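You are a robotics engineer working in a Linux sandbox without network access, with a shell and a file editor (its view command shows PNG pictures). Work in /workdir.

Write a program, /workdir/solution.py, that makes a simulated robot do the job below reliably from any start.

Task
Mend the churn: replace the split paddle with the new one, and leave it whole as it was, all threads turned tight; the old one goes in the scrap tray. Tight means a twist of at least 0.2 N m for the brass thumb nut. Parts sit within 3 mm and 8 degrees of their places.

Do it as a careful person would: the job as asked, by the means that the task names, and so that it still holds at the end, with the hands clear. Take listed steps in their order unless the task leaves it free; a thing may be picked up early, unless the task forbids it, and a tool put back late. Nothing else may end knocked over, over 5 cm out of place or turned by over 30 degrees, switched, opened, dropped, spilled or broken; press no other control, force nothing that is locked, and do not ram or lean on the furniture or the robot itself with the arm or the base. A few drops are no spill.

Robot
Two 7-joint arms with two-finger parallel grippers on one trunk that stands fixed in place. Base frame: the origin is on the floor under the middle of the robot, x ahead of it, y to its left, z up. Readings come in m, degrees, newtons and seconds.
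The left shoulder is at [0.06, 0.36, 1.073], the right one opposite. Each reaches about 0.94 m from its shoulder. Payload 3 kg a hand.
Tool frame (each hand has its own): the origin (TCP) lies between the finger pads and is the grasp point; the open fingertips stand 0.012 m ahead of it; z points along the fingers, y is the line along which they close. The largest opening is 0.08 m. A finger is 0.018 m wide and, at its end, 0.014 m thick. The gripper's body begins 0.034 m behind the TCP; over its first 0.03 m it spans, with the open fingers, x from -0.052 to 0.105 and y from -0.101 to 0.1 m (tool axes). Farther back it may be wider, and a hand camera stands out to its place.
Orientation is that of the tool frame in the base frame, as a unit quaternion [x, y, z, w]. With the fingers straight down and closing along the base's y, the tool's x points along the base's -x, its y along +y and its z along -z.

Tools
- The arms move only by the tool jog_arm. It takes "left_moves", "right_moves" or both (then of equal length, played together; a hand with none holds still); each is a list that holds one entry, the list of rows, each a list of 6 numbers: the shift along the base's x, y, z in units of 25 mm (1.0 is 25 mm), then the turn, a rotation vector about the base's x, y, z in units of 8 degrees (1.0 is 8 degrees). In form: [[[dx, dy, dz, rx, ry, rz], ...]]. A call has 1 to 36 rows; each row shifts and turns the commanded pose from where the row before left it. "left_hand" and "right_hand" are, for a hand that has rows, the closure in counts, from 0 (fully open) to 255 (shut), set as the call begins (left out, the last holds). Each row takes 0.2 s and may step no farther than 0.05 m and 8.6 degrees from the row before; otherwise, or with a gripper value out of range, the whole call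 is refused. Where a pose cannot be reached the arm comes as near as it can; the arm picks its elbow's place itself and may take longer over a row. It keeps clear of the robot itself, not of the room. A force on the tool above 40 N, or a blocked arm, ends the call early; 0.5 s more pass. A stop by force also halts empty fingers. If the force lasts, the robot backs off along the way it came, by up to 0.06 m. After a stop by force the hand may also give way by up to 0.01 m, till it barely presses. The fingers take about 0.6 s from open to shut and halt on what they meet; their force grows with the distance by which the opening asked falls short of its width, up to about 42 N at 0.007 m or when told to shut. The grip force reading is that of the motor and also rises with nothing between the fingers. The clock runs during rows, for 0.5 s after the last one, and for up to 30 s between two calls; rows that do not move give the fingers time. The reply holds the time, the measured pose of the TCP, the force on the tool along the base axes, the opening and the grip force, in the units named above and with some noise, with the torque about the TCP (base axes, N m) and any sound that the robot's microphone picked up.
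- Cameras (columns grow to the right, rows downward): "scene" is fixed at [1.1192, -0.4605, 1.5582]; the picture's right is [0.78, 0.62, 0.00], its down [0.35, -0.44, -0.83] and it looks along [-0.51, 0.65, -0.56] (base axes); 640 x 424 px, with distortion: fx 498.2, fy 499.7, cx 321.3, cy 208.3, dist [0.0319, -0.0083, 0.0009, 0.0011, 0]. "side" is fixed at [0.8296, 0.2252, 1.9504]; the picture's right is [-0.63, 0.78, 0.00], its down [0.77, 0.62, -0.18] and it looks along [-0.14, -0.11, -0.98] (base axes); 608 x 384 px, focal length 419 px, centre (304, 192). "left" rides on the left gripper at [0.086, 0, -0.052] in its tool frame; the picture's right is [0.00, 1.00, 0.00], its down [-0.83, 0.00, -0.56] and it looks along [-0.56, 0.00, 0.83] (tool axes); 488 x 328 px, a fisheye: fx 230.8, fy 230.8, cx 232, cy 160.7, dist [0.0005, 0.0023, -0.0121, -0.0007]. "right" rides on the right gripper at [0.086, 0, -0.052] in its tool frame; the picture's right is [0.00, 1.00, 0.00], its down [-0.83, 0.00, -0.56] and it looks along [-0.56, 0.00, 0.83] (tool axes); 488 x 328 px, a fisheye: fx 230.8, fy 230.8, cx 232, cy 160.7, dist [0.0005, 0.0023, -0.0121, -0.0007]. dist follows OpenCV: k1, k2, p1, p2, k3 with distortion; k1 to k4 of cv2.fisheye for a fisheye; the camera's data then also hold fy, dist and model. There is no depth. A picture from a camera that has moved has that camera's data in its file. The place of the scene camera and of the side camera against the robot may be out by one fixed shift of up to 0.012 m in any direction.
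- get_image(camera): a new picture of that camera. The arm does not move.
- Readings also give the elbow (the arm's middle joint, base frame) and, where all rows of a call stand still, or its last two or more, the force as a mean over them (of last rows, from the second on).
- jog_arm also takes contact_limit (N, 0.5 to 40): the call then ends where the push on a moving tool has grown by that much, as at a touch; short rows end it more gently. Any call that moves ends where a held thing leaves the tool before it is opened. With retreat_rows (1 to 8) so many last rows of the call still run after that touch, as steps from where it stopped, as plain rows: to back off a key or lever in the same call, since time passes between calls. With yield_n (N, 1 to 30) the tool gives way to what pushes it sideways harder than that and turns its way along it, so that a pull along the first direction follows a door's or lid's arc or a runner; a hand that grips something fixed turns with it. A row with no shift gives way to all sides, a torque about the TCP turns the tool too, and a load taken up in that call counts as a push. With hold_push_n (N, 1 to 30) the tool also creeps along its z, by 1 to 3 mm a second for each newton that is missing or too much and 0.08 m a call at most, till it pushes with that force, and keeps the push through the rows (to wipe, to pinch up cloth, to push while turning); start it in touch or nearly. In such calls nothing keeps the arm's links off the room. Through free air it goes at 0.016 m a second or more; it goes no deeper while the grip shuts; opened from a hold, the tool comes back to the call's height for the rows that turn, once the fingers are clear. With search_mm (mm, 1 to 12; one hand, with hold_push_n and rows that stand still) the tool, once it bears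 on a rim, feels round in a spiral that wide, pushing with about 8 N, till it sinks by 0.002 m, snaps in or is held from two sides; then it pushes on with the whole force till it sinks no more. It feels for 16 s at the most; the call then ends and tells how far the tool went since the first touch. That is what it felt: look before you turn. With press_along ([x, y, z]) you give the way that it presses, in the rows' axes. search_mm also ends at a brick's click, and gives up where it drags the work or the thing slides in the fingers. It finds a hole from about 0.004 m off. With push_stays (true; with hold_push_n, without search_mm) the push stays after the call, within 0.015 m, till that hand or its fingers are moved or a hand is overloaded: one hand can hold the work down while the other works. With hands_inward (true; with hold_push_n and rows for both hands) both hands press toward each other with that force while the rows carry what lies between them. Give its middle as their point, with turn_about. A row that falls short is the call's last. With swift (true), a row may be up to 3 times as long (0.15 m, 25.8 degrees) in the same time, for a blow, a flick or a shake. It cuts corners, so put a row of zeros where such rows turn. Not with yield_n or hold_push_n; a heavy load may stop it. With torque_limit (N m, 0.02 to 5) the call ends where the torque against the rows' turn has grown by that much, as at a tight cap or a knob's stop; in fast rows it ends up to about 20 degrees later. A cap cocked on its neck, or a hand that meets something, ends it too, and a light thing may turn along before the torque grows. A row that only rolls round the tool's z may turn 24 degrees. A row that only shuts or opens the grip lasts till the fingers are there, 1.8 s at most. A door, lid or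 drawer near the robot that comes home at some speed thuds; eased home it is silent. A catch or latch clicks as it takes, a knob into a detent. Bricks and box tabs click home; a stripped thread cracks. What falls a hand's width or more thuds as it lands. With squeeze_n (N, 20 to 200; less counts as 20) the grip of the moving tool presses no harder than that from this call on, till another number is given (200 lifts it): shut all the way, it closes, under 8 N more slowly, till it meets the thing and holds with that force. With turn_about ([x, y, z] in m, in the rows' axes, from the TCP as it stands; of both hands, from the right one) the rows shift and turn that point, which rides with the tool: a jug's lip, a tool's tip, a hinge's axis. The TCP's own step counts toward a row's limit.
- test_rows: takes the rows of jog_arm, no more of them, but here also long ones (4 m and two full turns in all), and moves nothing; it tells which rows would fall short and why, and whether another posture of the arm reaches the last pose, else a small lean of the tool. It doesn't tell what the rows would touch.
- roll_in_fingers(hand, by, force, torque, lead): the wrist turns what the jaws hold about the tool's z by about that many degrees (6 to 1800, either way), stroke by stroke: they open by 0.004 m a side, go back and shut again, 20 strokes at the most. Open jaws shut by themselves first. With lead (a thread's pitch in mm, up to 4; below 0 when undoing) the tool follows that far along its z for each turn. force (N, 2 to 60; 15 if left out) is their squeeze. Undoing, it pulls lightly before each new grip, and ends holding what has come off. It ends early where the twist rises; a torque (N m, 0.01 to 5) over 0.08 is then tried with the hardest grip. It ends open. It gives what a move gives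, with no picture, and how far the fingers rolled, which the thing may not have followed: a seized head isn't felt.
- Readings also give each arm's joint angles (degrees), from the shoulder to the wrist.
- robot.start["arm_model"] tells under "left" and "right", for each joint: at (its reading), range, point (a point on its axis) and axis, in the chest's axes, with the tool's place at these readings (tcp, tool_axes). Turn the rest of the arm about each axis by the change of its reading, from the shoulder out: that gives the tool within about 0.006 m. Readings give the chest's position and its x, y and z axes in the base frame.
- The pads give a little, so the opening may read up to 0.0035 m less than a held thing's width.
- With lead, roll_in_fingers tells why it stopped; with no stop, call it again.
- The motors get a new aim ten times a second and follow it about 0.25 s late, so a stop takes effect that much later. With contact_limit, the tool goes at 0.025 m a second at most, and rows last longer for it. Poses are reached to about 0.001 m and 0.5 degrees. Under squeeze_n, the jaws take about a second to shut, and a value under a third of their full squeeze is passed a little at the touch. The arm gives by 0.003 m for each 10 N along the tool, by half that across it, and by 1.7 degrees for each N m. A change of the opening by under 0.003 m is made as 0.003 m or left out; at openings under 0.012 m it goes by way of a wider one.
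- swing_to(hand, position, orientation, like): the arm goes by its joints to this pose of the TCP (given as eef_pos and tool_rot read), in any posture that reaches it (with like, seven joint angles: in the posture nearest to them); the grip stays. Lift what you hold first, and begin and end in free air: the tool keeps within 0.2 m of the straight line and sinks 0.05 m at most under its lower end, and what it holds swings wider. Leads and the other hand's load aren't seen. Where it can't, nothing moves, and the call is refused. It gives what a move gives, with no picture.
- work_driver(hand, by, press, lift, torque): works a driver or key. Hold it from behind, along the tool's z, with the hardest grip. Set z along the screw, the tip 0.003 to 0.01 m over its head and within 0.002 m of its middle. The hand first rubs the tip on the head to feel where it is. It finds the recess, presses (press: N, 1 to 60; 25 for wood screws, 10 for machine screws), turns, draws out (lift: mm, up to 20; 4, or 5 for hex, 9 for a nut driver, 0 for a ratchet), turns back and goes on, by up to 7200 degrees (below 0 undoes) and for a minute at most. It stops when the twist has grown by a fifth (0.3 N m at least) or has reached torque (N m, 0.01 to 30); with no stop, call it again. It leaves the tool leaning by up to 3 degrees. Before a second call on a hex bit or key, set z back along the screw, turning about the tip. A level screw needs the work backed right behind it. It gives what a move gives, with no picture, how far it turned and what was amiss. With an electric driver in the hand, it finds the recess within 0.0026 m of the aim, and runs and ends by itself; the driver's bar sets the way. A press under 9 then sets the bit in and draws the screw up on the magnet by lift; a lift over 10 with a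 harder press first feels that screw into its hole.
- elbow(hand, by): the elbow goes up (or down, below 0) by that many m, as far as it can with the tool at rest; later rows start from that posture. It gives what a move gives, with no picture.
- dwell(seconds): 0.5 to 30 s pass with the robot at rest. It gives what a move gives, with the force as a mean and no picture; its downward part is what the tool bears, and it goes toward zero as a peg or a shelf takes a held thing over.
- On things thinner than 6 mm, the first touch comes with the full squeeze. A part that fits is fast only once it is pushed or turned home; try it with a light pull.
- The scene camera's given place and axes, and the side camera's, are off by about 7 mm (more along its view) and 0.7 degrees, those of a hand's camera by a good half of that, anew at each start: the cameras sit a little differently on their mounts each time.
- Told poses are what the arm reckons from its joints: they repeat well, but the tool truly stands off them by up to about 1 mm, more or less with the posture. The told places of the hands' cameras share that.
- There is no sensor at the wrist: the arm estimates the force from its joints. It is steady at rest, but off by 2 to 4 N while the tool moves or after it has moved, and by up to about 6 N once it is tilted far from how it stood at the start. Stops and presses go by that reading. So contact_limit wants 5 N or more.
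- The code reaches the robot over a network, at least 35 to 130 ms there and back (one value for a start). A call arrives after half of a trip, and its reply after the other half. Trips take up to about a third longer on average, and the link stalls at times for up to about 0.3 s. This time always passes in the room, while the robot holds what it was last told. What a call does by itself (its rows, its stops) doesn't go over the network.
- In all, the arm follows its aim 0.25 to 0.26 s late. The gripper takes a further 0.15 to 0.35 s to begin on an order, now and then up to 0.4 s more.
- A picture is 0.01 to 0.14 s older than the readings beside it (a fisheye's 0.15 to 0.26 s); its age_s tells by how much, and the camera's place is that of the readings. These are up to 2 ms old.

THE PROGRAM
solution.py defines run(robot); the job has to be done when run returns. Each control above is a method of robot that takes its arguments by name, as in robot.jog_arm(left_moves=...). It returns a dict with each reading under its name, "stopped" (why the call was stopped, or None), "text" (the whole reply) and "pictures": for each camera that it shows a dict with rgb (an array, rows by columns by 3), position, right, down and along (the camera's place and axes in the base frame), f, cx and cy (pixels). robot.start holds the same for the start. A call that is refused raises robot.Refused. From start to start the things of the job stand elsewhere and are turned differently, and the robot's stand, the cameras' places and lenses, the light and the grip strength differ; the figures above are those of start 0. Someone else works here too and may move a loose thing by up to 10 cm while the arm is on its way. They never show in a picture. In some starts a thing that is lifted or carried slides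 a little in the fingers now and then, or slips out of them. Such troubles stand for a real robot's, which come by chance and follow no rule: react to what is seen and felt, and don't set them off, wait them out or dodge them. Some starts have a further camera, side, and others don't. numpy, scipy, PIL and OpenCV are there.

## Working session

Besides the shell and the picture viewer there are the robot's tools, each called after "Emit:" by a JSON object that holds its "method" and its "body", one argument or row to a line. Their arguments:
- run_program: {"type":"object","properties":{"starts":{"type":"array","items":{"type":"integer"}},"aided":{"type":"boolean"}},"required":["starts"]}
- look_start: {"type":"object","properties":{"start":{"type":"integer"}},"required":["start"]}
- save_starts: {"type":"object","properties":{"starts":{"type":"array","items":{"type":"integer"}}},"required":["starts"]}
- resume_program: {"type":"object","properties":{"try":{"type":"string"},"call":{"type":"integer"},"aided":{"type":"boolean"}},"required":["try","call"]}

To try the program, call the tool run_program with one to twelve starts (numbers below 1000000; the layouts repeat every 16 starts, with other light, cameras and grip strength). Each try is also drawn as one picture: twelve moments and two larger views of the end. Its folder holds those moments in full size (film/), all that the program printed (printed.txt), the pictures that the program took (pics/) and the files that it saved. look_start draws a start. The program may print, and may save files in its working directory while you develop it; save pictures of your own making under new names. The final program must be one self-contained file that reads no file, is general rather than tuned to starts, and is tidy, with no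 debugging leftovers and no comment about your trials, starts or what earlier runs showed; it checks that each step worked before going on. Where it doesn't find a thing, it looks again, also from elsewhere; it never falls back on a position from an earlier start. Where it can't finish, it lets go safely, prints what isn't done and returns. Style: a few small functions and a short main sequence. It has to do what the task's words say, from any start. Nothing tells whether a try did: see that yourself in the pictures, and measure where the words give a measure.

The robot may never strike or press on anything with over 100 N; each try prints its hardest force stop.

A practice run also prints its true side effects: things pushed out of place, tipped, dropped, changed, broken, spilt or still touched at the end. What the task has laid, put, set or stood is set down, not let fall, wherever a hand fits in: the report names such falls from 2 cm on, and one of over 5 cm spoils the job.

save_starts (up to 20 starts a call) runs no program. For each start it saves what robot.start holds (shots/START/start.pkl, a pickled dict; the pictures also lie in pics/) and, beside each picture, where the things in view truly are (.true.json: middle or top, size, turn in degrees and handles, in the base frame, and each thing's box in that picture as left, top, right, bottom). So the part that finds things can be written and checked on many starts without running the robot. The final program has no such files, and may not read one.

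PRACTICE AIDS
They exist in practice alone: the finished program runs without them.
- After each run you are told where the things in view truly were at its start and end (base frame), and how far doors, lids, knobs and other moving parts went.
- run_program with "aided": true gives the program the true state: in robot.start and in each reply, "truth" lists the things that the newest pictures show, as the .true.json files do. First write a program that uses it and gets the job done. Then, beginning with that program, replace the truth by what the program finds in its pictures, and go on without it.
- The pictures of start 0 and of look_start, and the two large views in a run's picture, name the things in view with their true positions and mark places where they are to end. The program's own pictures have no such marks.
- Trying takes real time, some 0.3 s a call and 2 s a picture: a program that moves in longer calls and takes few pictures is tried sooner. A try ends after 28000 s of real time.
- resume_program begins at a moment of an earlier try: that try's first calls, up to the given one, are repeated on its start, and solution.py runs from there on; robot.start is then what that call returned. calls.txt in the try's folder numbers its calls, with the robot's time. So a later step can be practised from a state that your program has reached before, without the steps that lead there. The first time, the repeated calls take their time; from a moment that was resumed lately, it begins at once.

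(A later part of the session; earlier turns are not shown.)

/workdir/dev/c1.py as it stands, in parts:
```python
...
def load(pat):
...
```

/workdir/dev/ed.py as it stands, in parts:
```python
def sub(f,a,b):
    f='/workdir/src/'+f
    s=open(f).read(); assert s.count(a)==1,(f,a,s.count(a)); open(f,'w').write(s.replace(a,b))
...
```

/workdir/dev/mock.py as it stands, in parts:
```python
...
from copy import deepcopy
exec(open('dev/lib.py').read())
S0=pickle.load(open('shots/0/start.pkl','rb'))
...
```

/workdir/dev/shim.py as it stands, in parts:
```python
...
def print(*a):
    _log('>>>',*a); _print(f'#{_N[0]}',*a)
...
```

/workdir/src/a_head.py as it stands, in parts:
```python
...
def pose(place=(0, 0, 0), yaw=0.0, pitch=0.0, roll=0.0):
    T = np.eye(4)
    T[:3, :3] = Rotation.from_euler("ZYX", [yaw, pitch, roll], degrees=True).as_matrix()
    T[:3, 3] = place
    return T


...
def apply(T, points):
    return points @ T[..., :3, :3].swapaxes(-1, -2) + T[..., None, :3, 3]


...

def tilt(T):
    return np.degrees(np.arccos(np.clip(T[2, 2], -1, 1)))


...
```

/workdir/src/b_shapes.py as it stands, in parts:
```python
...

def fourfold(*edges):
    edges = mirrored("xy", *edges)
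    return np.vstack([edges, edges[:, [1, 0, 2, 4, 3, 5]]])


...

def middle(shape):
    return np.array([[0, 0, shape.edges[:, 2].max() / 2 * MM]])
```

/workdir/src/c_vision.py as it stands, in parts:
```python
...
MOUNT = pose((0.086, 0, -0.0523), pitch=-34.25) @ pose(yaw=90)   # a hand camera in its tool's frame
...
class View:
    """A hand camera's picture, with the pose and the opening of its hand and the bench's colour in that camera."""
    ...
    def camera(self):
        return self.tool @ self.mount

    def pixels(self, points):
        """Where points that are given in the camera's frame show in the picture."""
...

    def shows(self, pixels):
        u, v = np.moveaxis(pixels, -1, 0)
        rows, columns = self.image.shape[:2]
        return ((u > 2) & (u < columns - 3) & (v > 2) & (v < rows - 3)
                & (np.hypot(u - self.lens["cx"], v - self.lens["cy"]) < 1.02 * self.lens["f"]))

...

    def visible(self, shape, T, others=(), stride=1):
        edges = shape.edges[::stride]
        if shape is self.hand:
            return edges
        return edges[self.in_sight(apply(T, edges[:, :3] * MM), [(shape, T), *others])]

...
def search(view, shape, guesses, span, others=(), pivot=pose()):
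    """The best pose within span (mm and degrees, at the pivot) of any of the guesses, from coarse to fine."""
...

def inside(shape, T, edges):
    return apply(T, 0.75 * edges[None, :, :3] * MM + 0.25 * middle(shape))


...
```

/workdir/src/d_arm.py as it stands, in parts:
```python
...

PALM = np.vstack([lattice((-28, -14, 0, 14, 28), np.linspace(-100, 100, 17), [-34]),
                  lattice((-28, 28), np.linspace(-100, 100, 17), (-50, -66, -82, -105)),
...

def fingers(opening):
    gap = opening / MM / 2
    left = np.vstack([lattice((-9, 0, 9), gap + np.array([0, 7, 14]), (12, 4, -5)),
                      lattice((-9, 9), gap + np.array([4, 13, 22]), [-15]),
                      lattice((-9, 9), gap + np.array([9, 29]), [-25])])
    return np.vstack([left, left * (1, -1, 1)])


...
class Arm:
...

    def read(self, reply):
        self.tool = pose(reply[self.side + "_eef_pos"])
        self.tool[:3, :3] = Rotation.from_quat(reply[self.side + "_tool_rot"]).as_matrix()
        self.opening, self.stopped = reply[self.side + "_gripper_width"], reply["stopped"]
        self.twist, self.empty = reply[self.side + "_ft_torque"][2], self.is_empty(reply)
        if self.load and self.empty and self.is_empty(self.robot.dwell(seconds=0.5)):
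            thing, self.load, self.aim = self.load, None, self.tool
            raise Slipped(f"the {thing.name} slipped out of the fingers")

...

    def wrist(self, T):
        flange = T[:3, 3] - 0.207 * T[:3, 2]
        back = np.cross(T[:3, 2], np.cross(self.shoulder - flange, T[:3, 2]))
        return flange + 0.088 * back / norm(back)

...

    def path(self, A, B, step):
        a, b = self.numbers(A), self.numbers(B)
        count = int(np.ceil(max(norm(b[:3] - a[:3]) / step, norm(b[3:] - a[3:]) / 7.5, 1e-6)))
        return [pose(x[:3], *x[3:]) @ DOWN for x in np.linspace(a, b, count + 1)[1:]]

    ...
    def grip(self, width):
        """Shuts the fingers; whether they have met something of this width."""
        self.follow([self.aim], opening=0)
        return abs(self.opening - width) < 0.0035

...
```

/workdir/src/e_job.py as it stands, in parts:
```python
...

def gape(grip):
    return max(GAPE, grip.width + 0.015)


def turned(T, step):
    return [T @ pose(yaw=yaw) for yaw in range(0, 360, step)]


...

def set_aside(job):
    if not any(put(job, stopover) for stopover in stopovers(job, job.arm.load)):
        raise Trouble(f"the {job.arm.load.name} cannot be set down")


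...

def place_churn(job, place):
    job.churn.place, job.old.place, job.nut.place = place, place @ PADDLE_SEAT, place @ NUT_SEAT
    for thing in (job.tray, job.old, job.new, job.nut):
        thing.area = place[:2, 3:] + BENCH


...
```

```bash
cd /workdir; awk '/^#66 /{f=1} /^#104 /{f=0} f' runs/030_start68/log.txt | python3 -c "
import sys,re
for l in sys.stdin:
    l=l.rstrip()
    if 'truth' in l:
        m=re.search(r\"'split[^']*': (\([^)]*\))\",l); l='   truth '+(m.group(1) if m else '-')
    l=re.sub(r' T\[.*\] w',' w',l); l=re.sub(r' +',' ',l)
    if ' get_ ' in l: l=l[:22]
    print(l[:215])
"; grep -h "find scrap" runs/030_*/log.txt | grep -o "support [0-9.]*" | sort | uniq -c | awk '{printf "%s:%s ",$3,$1}'
```

```text
#66 t118.9 L jog_ n10 d[0.0,0.0,-49.6,0.0,-0.0,0.0] {'contact_limit': 8} -> [680.2,50.2,998.6,44.9,0.0,-0.4] F[0.6,1.2,0.2] w0.0536 g0.1 q7 71.0
#67 t120.6 L jog_ n1 d[0.0,0.0,0.0,0.0,0.0,0.0] {'left_hand': 255} -> [680.2,50.2,998.6,44.9,-0.0,-0.3] F[0.6,1.1,0.4] w0.0368 g35.0 q7 71.0
#68 t121.9 L jog_ n1 d[0.0,0.0,0.0,0.0,0.0,0.0] {'left_hand': 143} -> [680.2,50.2,998.6,44.9,-0.0,-0.3] F[0.5,1.2,0.3] w0.0368 g21.4 q7 71.0
#69 t125.4 L jog_ n15 d[0.0,0.0,70.0,0.0,-0.0,0.0] {'contact_limit': 15} -> [680.5,50.2,1069.7,44.9,-0.0,-0.3] F[0.6,-0.1,-0.4] w0.0368 g21.3 q7 71.1
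#70 t127.0 L jog_ n13 d[17.0,197.0,-120.8,-0.0,0.0,-2.2] {} -> [694.7,209.0,1069.7,42.7,0.3,-0.4] F[0.0,1.3,2.0] w0.0348 g0.1 q7 54.9 STOP stopped in row 6 (left hand): the held thing left the tool; the commanded po
 | heard: thud
#71 t128.1 R dwel n0 d[0.0,0.0,0.0,0.0,0.0,0.0] {'seconds': 0.5} -> [419.7,-419.7,1250.0,0.1,-0.1,-0.0] F[-0.3,0.6,-1.1] w0.08 g0.0 q7 -3.1
>>> the split paddle slipped out of the fingers; looking for it
#72 t129.3 L jog_ n1 d[0.0,0.0,0.0,0.0,0.0,0.0] {'left_hand': 112} -> [694.6,209.0,1069.9,42.8,0.2,-0.2] F[1.3,1.9,0.5] w0.0448 g0.1 q7 55.0
#73 t129.3 L get_ n0 d
 truth ([0.718, 0.227, 0.897], -69.0, 90)
 find split paddle: ([740.5, 236.0, 894.7, -69.2, 45.0, 90.0], 'mid', [719.9, 228.2, 894.7], 'tilt 90') support 0.54 cpu 8.7
 plan left w 0.044 open 0.059 hand [719.9, 228.2, 908.7, -69.2, 0.0, 0.0] cpu 0.1
#74 t143.1 L jog_ n22 d[25.2,19.2,-111.0,0.3,-0.3,-111.9] {'left_hand': 67} -> [719.8,228.4,958.2,-69.2,0.2,0.1] F[-1.3,0.5,1.6] w0.0588 g0.0 q7 -55.1
#75 t143.1 L get_ n0 d
 truth ([0.718, 0.227, 0.897], -69.0, 90)
 find split paddle: ([739.0, 234.0, 896.0, -69.3, 45.0, 90.0], 'mid', [718.4, 226.2, 896.0], 'tilt 90') support 0.58 cpu 9.4
#76 t153.3 L jog_ n1 d[-1.5,-2.0,1.4,-0.0,-0.0,-0.0] {} -> [718.4,226.8,959.4,-69.2,0.2,0.0] F[-1.3,1.6,1.6] w0.0588 g0.1 q7 -55.0
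#77 t155.9 L jog_ n10 d[0.0,0.0,-49.4,-0.0,-0.0,-0.0] {'contact_limit': 8} -> [718.7,226.5,910.4,-69.2,0.2,0.1] F[0.8,0.5,1.5] w0.0588 g0.1 q7 -54.5
#78 t157.8 L jog_ n1 d[0.0,0.0,0.0,0.0,0.0,0.0] {'left_hand': 255} -> [718.7,226.6,910.6,-69.2,0.2,0.1] F[1.2,0.7,1.5] w0.0436 g35.2 q7 -54.5
#79 t159.0 L jog_ n1 d[0.0,0.0,0.0,0.0,0.0,0.0] {'left_hand': 121} -> [718.7,226.6,910.6,-69.2,0.2,0.1] F[1.1,0.8,1.4] w0.0438 g21.7 q7 -54.5
#80 t161.8 L jog_ n11 d[0.0,0.0,50.0,-0.0,-0.0,-0.0] {'contact_limit': 15} -> [718.7,226.6,961.0,-69.2,0.2,0.1] F[1.0,1.7,-0.6] w0.0436 g20.4 q7 -54.9
#81 t162.8 L jog_ n2 d[-21.1,20.9,-1.1,0.0,0.0,-2.4] {} -> [697.3,247.6,959.9,-71.4,-0.1,-0.2] F[-0.1,0.9,0.5] w0.0436 g21.0 q7 -59.1
#82 t162.8 L get_ n0 d
 truth ([0.697, 0.247, 0.934], -71.0, 90)
 find_in_hand split paddle: ([718.3, 254.3, 935.5, -71.9, 44.6, 89.9], 'mid', [697.4, 247.4, 935.6], 'tilt 90') support 0.63 cpu 0.4
 find scrap tray: ([698.8, 246.0, 857.9, 86.9, 0.0, 0.0], 'mid', [698.8, 246.0, 868.9], 'tilt 0') support 0.71 cpu 0.1
#83 t164.1 L jog_ n1 d[1.3,-1.0,10.1,0.2,0.2,-0.3] {} -> [698.4,246.2,969.4,-72.2,0.3,0.1] F[0.4,1.8,0.3] w0.0436 g20.6 q7 -59.2
#84 t165.9 L jog_ n11 d[0.0,0.0,-52.7,-0.0,-0.0,0.0] {'contact_limit': 8} -> [699.1,246.3,936.9,-72.0,0.3,0.2] F[0.1,0.0,0.9] w0.0388 g1.7 q7 -58.8 STOP stopped in row 8 (left hand): the held thing left the tool; th
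#85 t166.9 R dwel n0 d[0.0,0.0,0.0,0.0,0.0,0.0] {'seconds': 0.5} -> [419.7,-419.7,1250.1,0.1,-0.1,-0.0] F[0.6,-0.1,-0.8] w0.08 g0.1 q7 -3.1
>>> the split paddle slipped out of the fingers; looking for it
#86 t168.1 L jog_ n1 d[0.0,0.0,0.0,0.0,0.0,0.0] {'left_hand': 89} -> [699.0,246.3,936.8,-72.0,0.3,0.2] F[0.0,0.0,0.7] w0.0516 g0.1 q7 -58.8
#87 t168.1 L get_ n0 d
 truth ([0.702, 0.261, 0.896], -66.0, 90)
 find split paddle: ([723.2, 268.7, 896.3, -65.8, 45.0, 90.0], 'mid', [703.1, 259.7, 896.3], 'tilt 90') support 0.64 cpu 8.2
 plan left w 0.044 open 0.059 hand [703.1, 259.7, 910.3, -65.8, 0.0, 0.0] cpu 0.0
#88 t177.9 L jog_ n2 d[4.0,13.4,23.4,-0.4,0.1,6.2] {'left_hand': 67} -> [703.1,259.6,960.2,-65.8,-0.0,-0.3] F[0.9,-0.7,1.7] w0.0586 g0.0 q7 -54.8
#89 t177.9 L get_ n0 d
 truth ([0.702, 0.261, 0.897], -66.0, 90)
 find split paddle: ([722.9, 268.7, 897.1, -66.9, 45.0, 90.0], 'mid', [702.7, 260.1, 897.1], 'tilt 90') support 0.54 cpu 8.3
#90 t187.1 L jog_ n1 d[-0.4,0.4,0.9,-0.0,-0.0,-1.1] {} -> [702.5,260.3,961.2,-66.7,0.0,-0.2] F[0.4,-1.0,1.2] w0.0586 g0.1 q7 -55.8
#91 t189.8 L jog_ n11 d[0.0,0.0,-50.1,-0.0,-0.0,-0.0] {'contact_limit': 8} -> [702.6,259.9,910.0,-66.7,0.0,-0.2] F[0.7,1.4,1.1] w0.0586 g0.1 q7 -55.3
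#92 t191.5 L jog_ n1 d[0.0,0.0,0.0,0.0,0.0,0.0] {'left_hand': 255} -> [702.6,259.9,910.1,-66.7,0.0,-0.2] F[0.7,1.3,1.0] w0.0438 g34.9 q7 -55.3
#93 t192.8 L jog_ n1 d[0.0,0.0,0.0,0.0,0.0,0.0] {'left_hand': 120} -> [702.6,259.9,910.1,-66.7,0.0,-0.2] F[0.5,1.4,0.8] w0.0438 g21.4 q7 -55.3
#94 t195.6 L jog_ n11 d[0.0,0.0,50.0,-0.0,-0.0,-0.0] {'contact_limit': 15} -> [702.5,260.6,959.9,-66.7,0.0,-0.2] F[1.0,0.3,1.2] w0.0438 g21.2 q7 -55.7
#95 t196.5 L jog_ n2 d[-3.9,-14.0,-1.8,0.0,0.0,-3.1] {} -> [698.7,245.9,958.4,-69.8,0.1,0.2] F[0.9,0.9,0.2] w0.0438 g21.8 q7 -56.9
#96 t196.5 L get_ n0 d
 truth ([0.698, 0.247, 0.945], -69.0, 90)
 find_in_hand split paddle: ([719.3, 254.4, 945.7, -68.5, 45.1, 90.5], 'mid', [698.8, 246.4, 945.6], 'tilt 90') support 0.58 cpu 0.4
 find scrap tray: ([698.4, 246.1, 857.6, 86.9, 0.0, 0.0], 'mid', [698.4, 246.1, 868.6], 'tilt 0') support 0.92 cpu 0.1
#97 t197.9 L jog_ n1 d[-0.4,-0.4,-1.5,-0.1,0.1,-1.0] {} -> [698.6,245.6,956.9,-70.9,-0.1,-0.2] F[0.3,1.5,1.0] w0.0438 g22.0 q7 -58.2
#98 t201.0 L jog_ n11 d[0.0,0.0,-52.1,-0.0,-0.0,0.0] {'contact_limit': 8} -> [698.7,245.8,910.1,-70.9,-0.1,-0.2] F[1.7,0.2,1.7] w0.0438 g21.3 q7 -57.7 STOP stopped in row 11 (left hand): the force on the tool change
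#99 t202.2 L jog_ n1 d[0.0,0.0,0.0,0.0,0.0,0.0] {'left_hand': 67} -> [698.7,245.9,910.1,-70.9,-0.1,-0.2] F[1.6,0.2,1.6] w0.0588 g0.0 q7 -57.7
#100 t203.3 L jog_ n3 d[0.0,0.0,50.0,-0.0,-0.0,0.0] {} -> [698.3,245.5,960.5,-70.9,-0.2,-0.1] F[0.0,2.3,0.8] w0.0588 g0.0 q7 -58.2
#101 t203.3 L get_ n0 
 truth ([0.698, 0.246, 0.897], -70.0, 90)
 find split paddle: ([720.2, 252.5, 895.6, -70.1, 45.0, 90.0], 'mid', [699.6, 245.1, 895.6], 'tilt 90') support 0.54 cpu 9.3
 find scrap tray: ([699.1, 245.9, 857.6, 86.8, 0.0, 0.0], 'mid', [699.1, 245.9, 868.6], 'tilt 0') support 0.92 cpu 0.1
 places {'churn': [680.0, 49.8, 861.1, -0.3, 0.0, 0.0], 'scrap tray': [699.1, 245.9, 857.6, 86.8, 0.0, 0.0], 'split paddle': [720.2, 252.5, 895.6, -70.1, 45.0, 90.0], 'new paddle': [802.3, -184.2, 858.9, 22.4, 0.0, 
===== fit_new_paddle
 plan right w 0.0368 open 0.054 hand [802.3, -184.2, 893.9, -22.6, 0.0, 0.0] cpu 0.0
#102 t216.8 L jog_ n17 d[-278.7,174.2,289.9,0.2,0.0,70.9] {} -> [419.7,419.2,1250.6,-0.2,-0.1,0.0] F[0.1,-0.1,-0.8] w0.0588 g0.1 q7 -10.1
#103 t222.0 R jog_ n21 d[382.3,235.8,-306.1,0.0,-0.0,-22.6] {'right_hand': 83} -> [802.0,-184.9,944.4,-22.4,0.1,-0.0] F[1.3,-0.8,0.6] w0.054 g0.1 q7 35.4
0.00:2 0.58:2 0.60:1 0.66:1 0.70:1 0.71:1 0.74:2 0.76:1 0.78:3 0.79:4 0.80:2 0.81:1 0.82:1 0.83:4 0.84:1 0.85:1 0.92:5 0.93:1 0.95:1 0.96:1 0.97:2 1.00:2 
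```

View /workdir/runs/030_start68/film.png

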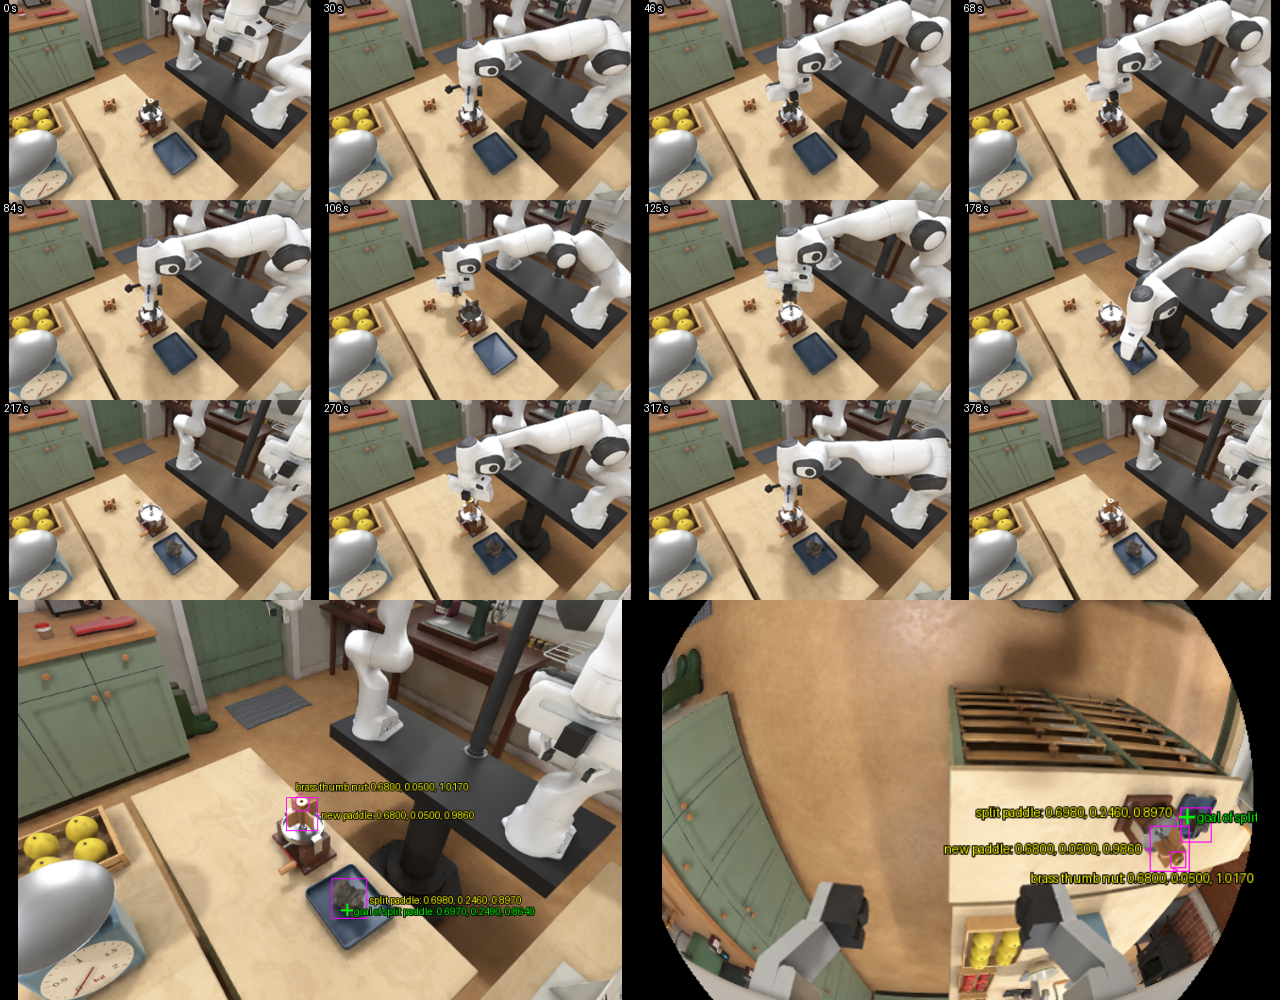

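```bash
cd /workdir; python3 - <<'E'
import pickle,cv2,numpy as np
L=pickle.load(open('runs/029_start20/log.pkl','rb'))
ims=[]
for e in L:
    for t in e['truth'] or []:
        if t['name']=='new paddle' and 'box' in t:
            l,tp,r,b=t['box']
            if r-l>95:
                cx,cy=(l+r)//2,(tp+b)//2
                im=cv2.getRectSubPix(e['pic']['rgb'],(150,150),(float(cx),float(cy)))
                im=cv2.resize(im,None,fx=2.6,fy=2.6,interpolation=cv2.INTER_CUBIC)
                cv2.putText(im,f"#{e['n']} tilt {t.get('tilt')}",(5,20),0,.6,(255,0,0),2); ims.append(im)
print(len(ims), [k for k in t])
ims=ims[:6]
while len(ims)<6: ims.append(ims[0]*0)
cv2.imwrite('view/a.png',np.vstack([np.hstack(ims[:3]),np.hstack(ims[3:])])[...,::-1])
E
```

```text
0 ['name', 'centre', 'handles', 'moves', 'axis', 'now', 'shut_open']Traceback (most recent call last):
  File "<stdin>", line 15, in <module>
IndexError: list index out of range
```

```bash
cd /workdir; cat > dev/c17.py <<'E'
import sys
exec(open('dev/lib.py').read())
L=pickle.load(open(f'runs/{sys.argv[1]}/log.pkl','rb'))
ims=[]
for e in L:
    for t in e['truth'] or []:
        if t['name']=='new paddle':
            v=View(e['pic'],e['tool'],e['w'],MOUNT,0); c=np.array([t['centre']]); d=norm(c-v.camera[:3,3])
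            if d<0.2:
                u=v.pixels(apply(inv(v.camera),c))[0]
                im=cv2.getRectSubPix(e['pic']['rgb'],(150,150),(float(u[0]),float(u[1])))
                im=cv2.resize(im,None,fx=2.6,fy=2.6,interpolation=cv2.INTER_CUBIC)
                cv2.putText(im,f"#{e['n']} tilt {t.get('tilt')}",(5,20),0,.6,(255,0,0),2); ims.append(im); last=t
print(len(ims),last)
ims=ims[:6]
while len(ims)<6: ims.append(ims[0]*0)
cv2.imwrite('view/a.png',np.vstack([np.hstack(ims[:3]),np.hstack(ims[3:])])[...,::-1])
E
python3 dev/c17.py 029_start20
```

```text
7 {'name': 'new paddle', 'centre': [0.68, 0.05, 0.986], 'size': [0.086, 0.086, 0.044], 'yaw': 179.0, 'tilt': 180, 'foot_top_z': [0.964, 1.008]}
```

View /workdir/view/a.png

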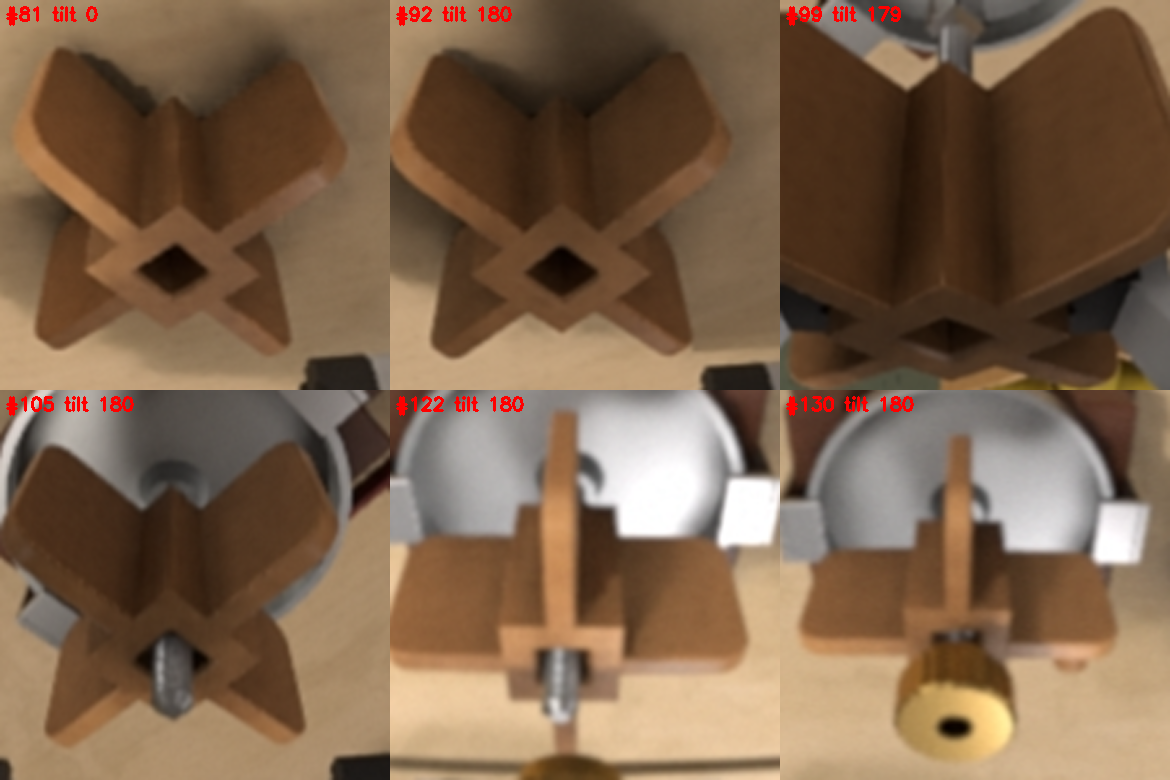

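```bash
cd /workdir; python3 - <<'E'
exec(open('/workdir/dev/ed.py').read())
def doc(f,head,text,ind=4):
    sub(f,head+'\n',head+'\n'+' '*ind+'"""'+text+'"""\n')
doc('a_head.py','def tilt(T):',"The angle between a pose's z axis and the upright.")
doc('b_shapes.py','def fourfold(*edges):',"The edges with their images in all four quarters round the z axis.")
doc('b_shapes.py','def middle(shape):',"The middle of a shape in its own frame, as one row of metres.")
doc('c_vision.py','    def shows(self, pixels):',"Which pixels lie within the picture and the lens's circle.",8)
doc('c_vision.py','    def visible(self, shape, T, others=(), stride=1):',"Those edge points of a placed shape that the camera sees.",8)
doc('c_vision.py','def inside(shape, T, edges):',"The edge points of a placed shape, drawn a little toward its middle.")
doc('d_arm.py','def fingers(opening):',"Points on both fingers, in the tool's frame.")
doc('d_arm.py','    def read(self, reply):',"Takes in a reply's readings, and notices if the load has gone.",8)
doc('d_arm.py','    def wrist(self, T):',"Where the wrist is with the hand in this pose.",8)
doc('d_arm.py','    def path(self, A, B, step):',"Poses from A to B, at most a step apart.",8)
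doc('e_job.py','def gape(grip):',"How wide the hand opens for a grip.")
doc('e_job.py','def turned(T, step):',"A pose in all its turns about its own z axis.")
doc('e_job.py','def set_aside(job):',"Sets the held thing down on bare wood.")
doc('e_job.py','def place_churn(job, place):',"Notes where the churn stands, and with it its parts and the bench.")
sub('d_arm.py','PALM = np.vstack','# Points on the hand behind its fingers, in the tool\'s frame.\nPALM = np.vstack')
E
dev/build.sh final; python3 - <<'E'
import ast,re
s=open('/workdir/solution.py').read(); t=ast.parse(s)
names=[n.name for n in ast.walk(t) if isinstance(n,(ast.FunctionDef,ast.ClassDef))]+[x.id for n in t.body if isinstance(n,ast.Assign) for tt in n.targets for x in ast.walk(tt) if isinstance(x,ast.Name)]+[a.asname or a.name for n in t.body if isinstance(n,(ast.Import,ast.ImportFrom)) for a in n.names]
print('unused',[n for n in names if len(re.findall(r'\b'+n+r'\b',s))<2])
print('long',[(n.name,n.end_lineno-n.lineno+1) for n in ast.walk(t) if isinstance(n,ast.FunctionDef) and n.end_lineno-n.lineno>21])
print([l for l in s.split('\n') if re.search(r'\b(open\(|pickle|truth|debug|TODO|trial|run 0)',l) or len(l)>120 or l!=l.rstrip()])
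print(re.findall(r'\n{4,}.*',s), re.findall(r'[^\n]\n\n?(?:def|class|# ---).*',s))
E
tail -5 solution.py; python3 dev/mock.py 4 | tail -4
```

```text
1355 solution.py
unused ['run']
long [('adjust', 26), ('find_fallen', 24), ('pick', 27), ('put', 24)]
['            trials = guess @ pivot @ nudge(dice.uniform(-1, 1, (500, 6)) * span) @ inv(pivot)', '            marks = view.rate(edges, trials, view.blur(guess, 0.07 * span[:3].max()))', '            found.append((marks.max(), trials[marks.argmax()]))']
[] ['s\n\ndef pose(place=(0, 0, 0), yaw=0.0, pitch=0.0, roll=0.0):', ')\n# ---------------------------------------------------------------- seeing', '.\ndef darkness(c):', 'g\n\ndef frame_of(target):', 's\n\ndef calibrate(job):']
        print(f"Stopped: {why}. Not done:", ", ".join(step.__name__.replace("_", " ") for step in left))
    try:
        withdraw(job)
    except (Trouble, robot.Refused) as why:
        print(f"The hands are not clear: {why}")
2 churn [0.68 0.05] rel [ 0.053 -0.166] ('right', 0, 0.0368) t 294 calls 130 pics 14 room 0.010 cpu 1.7 []
The thumb nut is home and stands a twist of 0.40 N m.
The churn is mended.
3 churn [0.68 0.15] rel [ 0.133 -0.099] ('left', 7, 0.0368) t 289 calls 129 pics 14 room 0.004 cpu 1.9 []
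```

```bash
cd /workdir; python3 - <<'E'
exec(open('/workdir/dev/ed.py').read())
p='src/b_shapes.py'; s=open(p).read().rstrip('\n')+'\n\n\n'; open(p,'w').write(s)
p='src/c_vision.py'; s=open(p).read().replace('trials','poses'); open(p,'w').write(s)
E
dev/build.sh final; grep -n -B3 "^# -----" solution.py | head -50; sed -n '/^def search/,/^    return guesses/p' solution.py; python3 dev/mock.py 1 | tail -1; md5sum solution.py; cp solution.py dev/final_a.py
```

```text
1357 solution.py
32-    """The thing that was carried has left the fingers."""
33-
34-
35:# ---------------------------------------------------------------- poses
--
80-DOWN = pose(pitch=180)   # fingers straight down, the camera on the robot's side
81-
82-
83:# ---------------------------------------------------------------- shapes (in mm)
--
230-    return np.array([[0, 0, shape.edges[:, 2].max() / 2 * MM]])
231-
232-
233:# ---------------------------------------------------------------- seeing
--
621-    return places, bare[1:-1, 1:-1] * CELL
622-
623-
624:# ---------------------------------------------------------------- the arms
--
828-        raise Trouble(f"the {self.side} hand does not open")
829-
830-
831:# ---------------------------------------------------------------- the workplace
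--
987-    return [target._replace(tilt=angle) for angle in (0, 10, 20, 90, 100, None)]
988-
989-
990:# ---------------------------------------------------------------- carrying
--
1159-    raise Trouble(f"the {thing.name} does not stay in its place")
1160-
1161-
1162:# ---------------------------------------------------------------- the thumb nut on its stud
--
1204-    return borne
1205-
1206-
1207:# ---------------------------------------------------------------- the steps
def search(view, shape, guesses, span, others=(), pivot=pose()):
    """The best pose within span (mm and degrees, at the pivot) of any of the guesses, from coarse to fine."""
    dice, span = np.random.default_rng(0), np.array(span, float)
    for keep in (4, 2, 1):
        found = []
        for guess in guesses:
            edges = view.visible(shape, guess, others, stride=len(shape.edges) // 250 + 1)
            poses = guess @ pivot @ nudge(dice.uniform(-1, 1, (500, 6)) * span) @ inv(pivot)
            marks = view.rate(edges, poses, view.blur(guess, 0.07 * span[:3].max()))
            found.append((marks.max(), poses[marks.argmax()]))
        guesses = [T for _, T in sorted(found, key=lambda pair: -pair[0])[:keep]]
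        span = span * 0.33
    return guesses[0]
0 churn [0.73 0.05] rel [ 0.04  -0.152] ('right', 7, 0.0368) t 295 calls 130 pics 14 room 0.012 cpu 1.8 []
355e402ac10bf5b921c2af57a6a74df5  solution.py
```

Emit:
{"method": "run_program", "body": {
  "starts": [100,101,102,103,104,105,106,107,108,109,110,111]
}}

```text
start 100: the program ran to its end; ended at 360 s after 191 calls; force stops 0; side effects: none; picture: runs/031_start100/film.png
truly, at the start (base frame, m): new paddle middle [0.802, -0.18, 0.882], turned 114.0 degrees; brass thumb nut middle [0.68, 0.05, 1.017], turned -90.0 degrees; split paddle middle [0.68, 0.05, 0.986], turned -90.0 degrees; scrap tray top [0.697, 0.249, 0.864], turned -93.0 degrees; scrap tray middle [0.697, 0.249, 0.871], turned -93.0 degrees
truly, at the end (base frame, m): new paddle middle [0.68, 0.05, 0.986], turned -87.0 degrees; brass thumb nut middle [0.68, 0.05, 1.017], turned 52.0 degrees; split paddle middle [0.7, 0.248, 0.886], turned -93.0 degrees; scrap tray top [0.697, 0.249, 0.864], turned -93.0 degrees
truly, parts that move: ripening tomato tray slides from 0 (shut) to 270 (open) mm: 0 at the start, 0 to 0 on the way, 0 at the end; keeper tray slides from 0 (shut) to 270 (open) mm: 0.1 at the start, 0.1 to 0.1 on the way, 0.1 at the end; winter lemon tray slides from 0 (shut) to 270 (open) mm: 0 at the start, 0 to 0 on the way, 0 at the end; early quince tray slides from 0 (shut) to 270 (open) mm: 0 at the start, 0 to 0 on the way, 0 at the end; pippin tray slides from 0 (shut) to 270 (open) mm: 0 at the start, 0 to 0 on the way, 0 at the end; pearmain tray slides from 0 (shut) to 270 (open) mm: 0 at the start, 0 to 0 on the way, 0 at the end; produce scale pan slides from -1 (shut) to 14 (open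) mm: 0 at the start, 0 to 0 on the way, 0 at the end
the new paddle slipped out of the fingers; looking for it
The thumb nut is home and stands a twist of 0.32 N m.
The churn is mended.

start 101: the program ran to its end; ended at 308 s after 186 calls; force stops 0; side effects: none; picture: runs/031_start101/film.png
truly, at the start (base frame, m): new paddle middle [0.67, -0.081, 0.882], turned 50.0 degrees; brass thumb nut middle [0.68, 0.05, 1.017], turned -90.0 degrees; split paddle middle [0.68, 0.05, 0.986], turned -90.0 degrees; scrap tray top [0.761, 0.342, 0.864], turned -101.0 degrees
truly, at the end (base frame, m): new paddle middle [0.68, 0.05, 0.986], turned 89.0 degrees; brass thumb nut middle [0.68, 0.05, 1.017], turned 81.0 degrees; split paddle middle [0.761, 0.342, 0.886], turned -101.0 degrees; scrap tray top [0.761, 0.342, 0.864], turned -101.0 degrees
truly, parts that move: ripening tomato tray slides from 0 (shut) to 270 (open) mm: 0 at the start, 0 to 0 on the way, 0 at the end; keeper tray slides from 0 (shut) to 270 (open) mm: 0.1 at the start, 0.1 to 0.1 on the way, 0.1 at the end; pippin tray slides from 0 (shut) to 270 (open) mm: 0 at the start, 0 to 0 on the way, 0 at the end; pearmain tray slides from 0 (shut) to 270 (open) mm: 0 at the start, 0 to 0 on the way, 0 at the end; winter lemon tray slides from 0 (shut) to 270 (open) mm: 0 at the start, 0 to 0 on the way, 0 at the end
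The thumb nut is home and stands a twist of 0.32 N m.
The churn is mended.

start 102: the program ran to its end; ended at 290 s after 166 calls; force stops 0; side effects: none; picture: runs/031_start102/film.png
truly, at the start (base frame, m): new paddle middle [0.747, -0.127, 0.882], turned -144.0 degrees; brass thumb nut middle [0.68, 0.15, 1.017], turned -90.0 degrees; split paddle middle [0.68, 0.15, 0.986], turned -90.0 degrees; scrap tray top [0.753, 0.389, 0.864], turned -99.0 degrees
truly, at the end (base frame, m): new paddle middle [0.68, 0.15, 0.986], turned -180.0 degrees; brass thumb nut middle [0.68, 0.15, 1.017], turned -28.0 degrees; split paddle middle [0.756, 0.39, 0.886], turned -98.0 degrees; scrap tray top [0.753, 0.389, 0.864], turned -99.0 degrees
truly, parts that move: ripening tomato tray slides from 0 (shut) to 270 (open) mm: 0 at the start, 0 to 0 on the way, 0 at the end; keeper tray slides from 0 (shut) to 270 (open) mm: 0.1 at the start, 0.1 to 0.1 on the way, 0.1 at the end; pippin tray slides from 0 (shut) to 270 (open) mm: 0 at the start, 0 to 0 on the way, 0 at the end; pearmain tray slides from 0 (shut) to 270 (open) mm: 0 at the start, 0 to 0 on the way, 0 at the end; winter lemon tray slides from 0 (shut) to 270 (open) mm: 0 at the start, 0 to 0 on the way, 0 at the end; early quince tray slides from 0 (shut) to 270 (open) mm: 0 at the start, 0 to 0 on the way, 0 at the end
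The thumb nut is home and stands a twist of 0.32 N m.
The churn is mended.

start 103: the program ran to its end; ended at 292 s after 169 calls; force stops 0; side effects: none; picture: runs/031_start103/film.png
truly, at the start (base frame, m): new paddle middle [0.762, -0.095, 0.882], turned 129.0 degrees; brass thumb nut middle [0.68, 0.1, 1.017], turned -90.0 degrees; split paddle middle [0.68, 0.1, 0.986], turned -90.0 degrees; scrap tray top [0.788, 0.341, 0.864], turned -51.0 degrees; scrap tray middle [0.788, 0.341, 0.871], turned -51.0 degrees
truly, at the end (base frame, m): new paddle middle [0.68, 0.1, 0.986], turned 90.0 degrees; brass thumb nut middle [0.68, 0.1, 1.017], turned -44.0 degrees; split paddle middle [0.789, 0.339, 0.886], turned -81.0 degrees; scrap tray top [0.788, 0.341, 0.864], turned -51.0 degrees
truly, parts that move: ripening tomato tray slides from 0 (shut) to 270 (open) mm: 0 at the start, 0 to 0 on the way, 0 at the end; keeper tray slides from 0 (shut) to 270 (open) mm: 0.1 at the start, 0.1 to 0.1 on the way, 0.1 at the end; pippin tray slides from 0 (shut) to 270 (open) mm: 0 at the start, 0 to 0 on the way, 0 at the end; pearmain tray slides from 0 (shut) to 270 (open) mm: 0 at the start, 0 to 0 on the way, 0 at the end; winter lemon tray slides from 0 (shut) to 270 (open) mm: 0 at the start, 0 to 0 on the way, 0 at the end; early quince tray slides from 0 (shut) to 270 (open) mm: 0 at the start, 0 to 0 on the way, 0 at the end
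The thumb nut is home and stands a twist of 0.28 N m.
The churn is mended.

start 104: the program ran to its end; ended at 377 s after 205 calls; force stops 0; side effects: none; picture: runs/031_start104/film.png
truly, at the start (base frame, m): new paddle middle [0.775, 0.135, 0.882], turned -154.0 degrees; brass thumb nut middle [0.63, 0.2, 1.017], turned -90.0 degrees; split paddle middle [0.63, 0.2, 0.986], turned -90.0 degrees; scrap tray top [0.65, 0.384, 0.864], turned -80.0 degrees
truly, at the end (base frame, m): new paddle middle [0.63, 0.2, 0.986], turned -180.0 degrees; brass thumb nut middle [0.63, 0.2, 1.017], turned 64.0 degrees; split paddle middle [0.651, 0.387, 0.886], turned -80.0 degrees; scrap tray top [0.65, 0.384, 0.864], turned -80.0 degrees; scrap tray middle [0.65, 0.384, 0.871], turned -80.0 degrees
truly, parts that move: ripening tomato tray slides from 0 (shut) to 270 (open) mm: 0 at the start, 0 to 0 on the way, 0 at the end; keeper tray slides from 0 (shut) to 270 (open) mm: 0.1 at the start, 0.1 to 0.1 on the way, 0.1 at the end; pippin tray slides from 0 (shut) to 270 (open) mm: 0 at the start, 0 to 0 on the way, 0 at the end; pearmain tray slides from 0 (shut) to 270 (open) mm: 0 at the start, 0 to 0 on the way, 0 at the end; produce scale pan slides from -1 (shut) to 14 (open) mm: 0 at the start, 0 to 0 on the way, 0 at the end
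the new paddle slipped out of the fingers; looking for it
The thumb nut is home and stands a twist of 0.30 N m.
The churn is mended.

start 105: the program ran to its end; ended at 383 s after 157 calls; force stops 0; side effects: dasher nut was dropped, not set down; picture: runs/031_start105/film.png
truly, at the start (base frame, m): new paddle middle [0.851, -0.03, 0.882], turned -10.0 degrees; brass thumb nut middle [0.68, 0.05, 1.017], turned -90.0 degrees; split paddle middle [0.68, 0.05, 0.986], turned -90.0 degrees; scrap tray top [0.746, 0.23, 0.864], turned -96.0 degrees; scrap tray middle [0.746, 0.23, 0.871], turned -96.0 degrees
truly, at the end (base frame, m): new paddle middle [0.902, 0.014, 0.882], turned 17.0 degrees; brass thumb nut middle [0.762, -0.084, 0.873], turned -30.0 degrees; split paddle middle [0.82, -0.063, 0.897], turned -176.0 degrees; scrap tray top [0.835, -0.076, 0.864], turned 139.0 degrees
truly, parts that move: ripening tomato tray slides from 0 (shut) to 270 (open) mm: 0 at the start, 0 to 0 on the way, 0 at the end; keeper tray slides from 0 (shut) to 270 (open) mm: 0.1 at the start, 0.1 to 0.1 on the way, 0.1 at the end; pippin tray slides from 0 (shut) to 270 (open) mm: 0 at the start, 0 to 0 on the way, 0 at the end; pearmain tray slides from 0 (shut) to 270 (open) mm: 0 at the start, 0 to 0 on the way, 0 at the end; produce scale pan slides from -1 (shut) to 14 (open) mm: 0 at the start, 0 to 0 on the way, 0 at the end; winter lemon tray slides from 0 (shut) to 270 (open) mm: 0 at the start, 0 to 0 on the way, 0 at the end; early quince tray slides from 0 (shut) to 270 (open) mm: 0 at the start, 0 to 0 on the way, 0 at the end
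the thumb nut slipped out of the fingers; looking for it
the thumb nut slipped out of the fingers; looking for it
For now neither hand gets at the thumb nut.
the split paddle slipped out of the fingers; looking for it
the split paddle slipped out of the fingers; looking for it
Stopped: neither hand gets at the new paddle. Not done: fit new paddle, seat nut, tighten nut

start 106: the program ran to its end; ended at 300 s after 175 calls; force stops 0; side effects: none; picture: runs/031_start106/film.png
truly, at the start (base frame, m): new paddle middle [0.711, -0.148, 0.882], turned -116.0 degrees; brass thumb nut middle [0.68, 0.1, 1.017], turned -90.0 degrees; split paddle middle [0.68, 0.1, 0.986], turned -90.0 degrees; scrap tray top [0.822, 0.3, 0.864], turned -72.0 degrees
truly, at the end (base frame, m): new paddle middle [0.68, 0.1, 0.986], turned -90.0 degrees; brass thumb nut middle [0.68, 0.1, 1.017], turned -43.0 degrees; split paddle middle [0.821, 0.298, 0.886], turned -102.0 degrees; scrap tray top [0.822, 0.3, 0.864], turned -72.0 degrees
truly, parts that move: ripening tomato tray slides from 0 (shut) to 270 (open) mm: 0 at the start, 0 to 0 on the way, 0 at the end; keeper tray slides from 0 (shut) to 270 (open) mm: 0.1 at the start, 0.1 to 0.1 on the way, 0.1 at the end; pippin tray slides from 0 (shut) to 270 (open) mm: 0 at the start, 0 to 0 on the way, 0 at the end; pearmain tray slides from 0 (shut) to 270 (open) mm: 0 at the start, 0 to 0 on the way, 0 at the end; produce scale pan slides from -1 (shut) to 14 (open) mm: 0 at the start, 0 to 0 on the way, 0 at the end; winter lemon tray slides from 0 (shut) to 270 (open) mm: 0 at the start, 0 to 0 on the way, 0 at the end; early quince tray slides from 0 (shut) to 270 (open) mm: 0 at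 the start, 0 to 0 on the way, 0 at the end
The thumb nut is home and stands a twist of 0.29 N m.
The churn is mended.

start 107: the program ran to its end; ended at 310 s after 191 calls; force stops 0; side effects: none; picture: runs/031_start107/film.png
truly, at the start (base frame, m): new paddle middle [0.821, -0.094, 0.882], turned 18.0 degrees; brass thumb nut middle [0.68, 0.1, 1.017], turned -90.0 degrees; split paddle middle [0.68, 0.1, 0.986], turned -90.0 degrees; scrap tray top [0.726, 0.371, 0.864], turned -96.0 degrees
truly, at the end (base frame, m): new paddle middle [0.68, 0.1, 0.986], turned -1.0 degrees; brass thumb nut middle [0.68, 0.1, 1.017], turned 78.0 degrees; split paddle middle [0.728, 0.373, 0.886], turned -96.0 degrees; scrap tray top [0.726, 0.371, 0.864], turned -96.0 degrees
truly, parts that move: ripening tomato tray slides from 0 (shut) to 270 (open) mm: 0 at the start, 0 to 0 on the way, 0 at the end; keeper tray slides from 0 (shut) to 270 (open) mm: 0.1 at the start, 0.1 to 0.1 on the way, 0.1 at the end; winter lemon tray slides from 0 (shut) to 270 (open) mm: 0 at the start, 0 to 0 on the way, 0 at the end; early quince tray slides from 0 (shut) to 270 (open) mm: 0 at the start, 0 to 0 on the way, 0 at the end; pippin tray slides from 0 (shut) to 270 (open) mm: 0 at the start, 0 to 0 on the way, 0 at the end; pearmain tray slides from 0 (shut) to 270 (open) mm: 0 at the start, 0 to 0 on the way, 0 at the end; produce scale pan slides from -1 (shut) to 14 (open) mm: 0 at the start, 0 to 0 on the way, 0 at the end
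The thumb nut is home and stands a twist of 0.51 N m.
The churn is mended.

start 108: the program ran to its end; ended at 313 s after 191 calls; force stops 0; side effects: none; picture: runs/031_start108/film.png
truly, at the start (base frame, m): new paddle middle [0.65, 0.087, 0.882], turned 140.0 degrees; brass thumb nut middle [0.63, 0.2, 1.017], turned -90.0 degrees; split paddle middle [0.63, 0.2, 0.986], turned -90.0 degrees; scrap tray top [0.743, 0.461, 0.864], turned -67.0 degrees
truly, at the end (base frame, m): new paddle middle [0.63, 0.2, 0.986], turned 90.0 degrees; brass thumb nut middle [0.63, 0.2, 1.017], turned 56.0 degrees; split paddle middle [0.744, 0.462, 0.886], turned -97.0 degrees; scrap tray top [0.743, 0.461, 0.864], turned -67.0 degrees
truly, parts that move: keeper tray slides from 0 (shut) to 270 (open) mm: 0.1 at the start, 0.1 to 0.1 on the way, 0.1 at the end; ripening tomato tray slides from 0 (shut) to 270 (open) mm: 0 at the start, 0 to 0 on the way, 0 at the end; pippin tray slides from 0 (shut) to 270 (open) mm: 0 at the start, 0 to 0 on the way, 0 at the end; pearmain tray slides from 0 (shut) to 270 (open) mm: 0 at the start, 0 to 0 on the way, 0 at the end; winter lemon tray slides from 0 (shut) to 270 (open) mm: 0 at the start, 0 to 0 on the way, 0 at the end; early quince tray slides from 0 (shut) to 270 (open) mm: 0 at the start, 0 to 0 on the way, 0 at the end
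The thumb nut is home and stands a twist of 0.45 N m.
The churn is mended.

start 109: the program ran to its end; ended at 306 s after 181 calls; force stops 0; side effects: none; picture: runs/031_start109/film.png
truly, at the start (base frame, m): new paddle middle [0.755, -0.086, 0.882], turned 110.0 degrees; brass thumb nut middle [0.68, 0.05, 1.017], turned -90.0 degrees; split paddle middle [0.68, 0.05, 0.986], turned -90.0 degrees; scrap tray top [0.7, 0.244, 0.864], turned -74.0 degrees; scrap tray middle [0.7, 0.244, 0.871], turned -74.0 degrees
truly, at the end (base frame, m): new paddle middle [0.68, 0.05, 0.986], turned 90.0 degrees; brass thumb nut middle [0.68, 0.05, 1.017], turned 53.0 degrees; split paddle middle [0.701, 0.246, 0.886], turned -104.0 degrees; scrap tray top [0.7, 0.244, 0.864], turned -74.0 degrees
truly, parts that move: ripening tomato tray slides from 0 (shut) to 270 (open) mm: 0 at the start, 0 to 0 on the way, 0 at the end; keeper tray slides from 0 (shut) to 270 (open) mm: 0.1 at the start, 0.1 to 0.1 on the way, 0.1 at the end; winter lemon tray slides from 0 (shut) to 270 (open) mm: 0 at the start, 0 to 0 on the way, 0 at the end; early quince tray slides from 0 (shut) to 270 (open) mm: 0 at the start, 0 to 0 on the way, 0 at the end; pippin tray slides from 0 (shut) to 270 (open) mm: 0 at the start, 0 to 0 on the way, 0 at the end; pearmain tray slides from 0 (shut) to 270 (open) mm: 0 at the start, 0 to 0 on the way, 0 at the end; produce scale pan slides from -1 (shut) to 14 (open) mm: 0 at the start, 0 to 0 on the way, 0 at the end
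The thumb nut is home and stands a twist of 0.36 N m.
The churn is mended.

start 110: the program ran to its end; ended at 305 s after 170 calls; force stops 0; side effects: none; picture: runs/031_start110/film.png
truly, at the start (base frame, m): new paddle middle [0.657, -0.218, 0.882], turned -62.0 degrees; brass thumb nut middle [0.68, 0.05, 1.017], turned -90.0 degrees; split paddle middle [0.68, 0.05, 0.986], turned -90.0 degrees; scrap tray top [0.794, 0.23, 0.864], turned -85.0 degrees
truly, at the end (base frame, m): new paddle middle [0.68, 0.05, 0.986], turned -90.0 degrees; brass thumb nut middle [0.68, 0.05, 1.017], turned -19.0 degrees; split paddle middle [0.796, 0.229, 0.886], turned -85.0 degrees; scrap tray top [0.794, 0.23, 0.864], turned -85.0 degrees
truly, parts that move: ripening tomato tray slides from 0 (shut) to 270 (open) mm: 0 at the start, 0 to 0 on the way, 0 at the end; keeper tray slides from 0 (shut) to 270 (open) mm: 0.1 at the start, 0.1 to 0.1 on the way, 0.1 at the end; pippin tray slides from 0 (shut) to 270 (open) mm: 0 at the start, 0 to 0 on the way, 0 at the end; pearmain tray slides from 0 (shut) to 270 (open) mm: 0 at the start, 0 to 0 on the way, 0 at the end; produce scale pan slides from -1 (shut) to 14 (open) mm: 0 at the start, 0 to 0 on the way, 0 at the end; winter lemon tray slides from 0 (shut) to 270 (open) mm: 0 at the start, 0 to 0 on the way, 0 at the end
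The thumb nut is home and stands a twist of 0.36 N m.
The churn is mended.

start 111: the program ran to its end; ended at 311 s after 180 calls; force stops 0; side effects: none; picture: runs/031_start111/film.png
truly, at the start (base frame, m): new paddle middle [0.735, -0.247, 0.882], turned -126.0 degrees; brass thumb nut middle [0.68, 0.05, 1.017], turned -90.0 degrees; split paddle middle [0.68, 0.05, 0.986], turned -90.0 degrees; scrap tray top [0.689, 0.312, 0.864], turned -91.0 degrees; scrap tray middle [0.689, 0.312, 0.871], turned -91.0 degrees
truly, at the end (base frame, m): new paddle middle [0.68, 0.05, 0.986], turned -89.0 degrees; brass thumb nut middle [0.68, 0.05, 1.017], turned 81.0 degrees; split paddle middle [0.689, 0.312, 0.886], turned -91.0 degrees; scrap tray top [0.689, 0.312, 0.864], turned -91.0 degrees
truly, parts that move: ripening tomato tray slides from 0 (shut) to 270 (open) mm: 0 at the start, 0 to 0 on the way, 0 at the end; keeper tray slides from 0 (shut) to 270 (open) mm: 0.1 at the start, 0.1 to 0.1 on the way, 0.1 at the end; winter lemon tray slides from 0 (shut) to 270 (open) mm: 0 at the start, 0 to 0 on the way, 0 at the end; early quince tray slides from 0 (shut) to 270 (open) mm: 0 at the start, 0 to 0 on the way, 0 at the end; pippin tray slides from 0 (shut) to 270 (open) mm: 0 at the start, 0 to 0 on the way, 0 at the end; pearmain tray slides from 0 (shut) to 270 (open) mm: 0 at the start, 0 to 0 on the way, 0 at the end
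The thumb nut is home and stands a twist of 0.40 N m.
The churn is mended.
```

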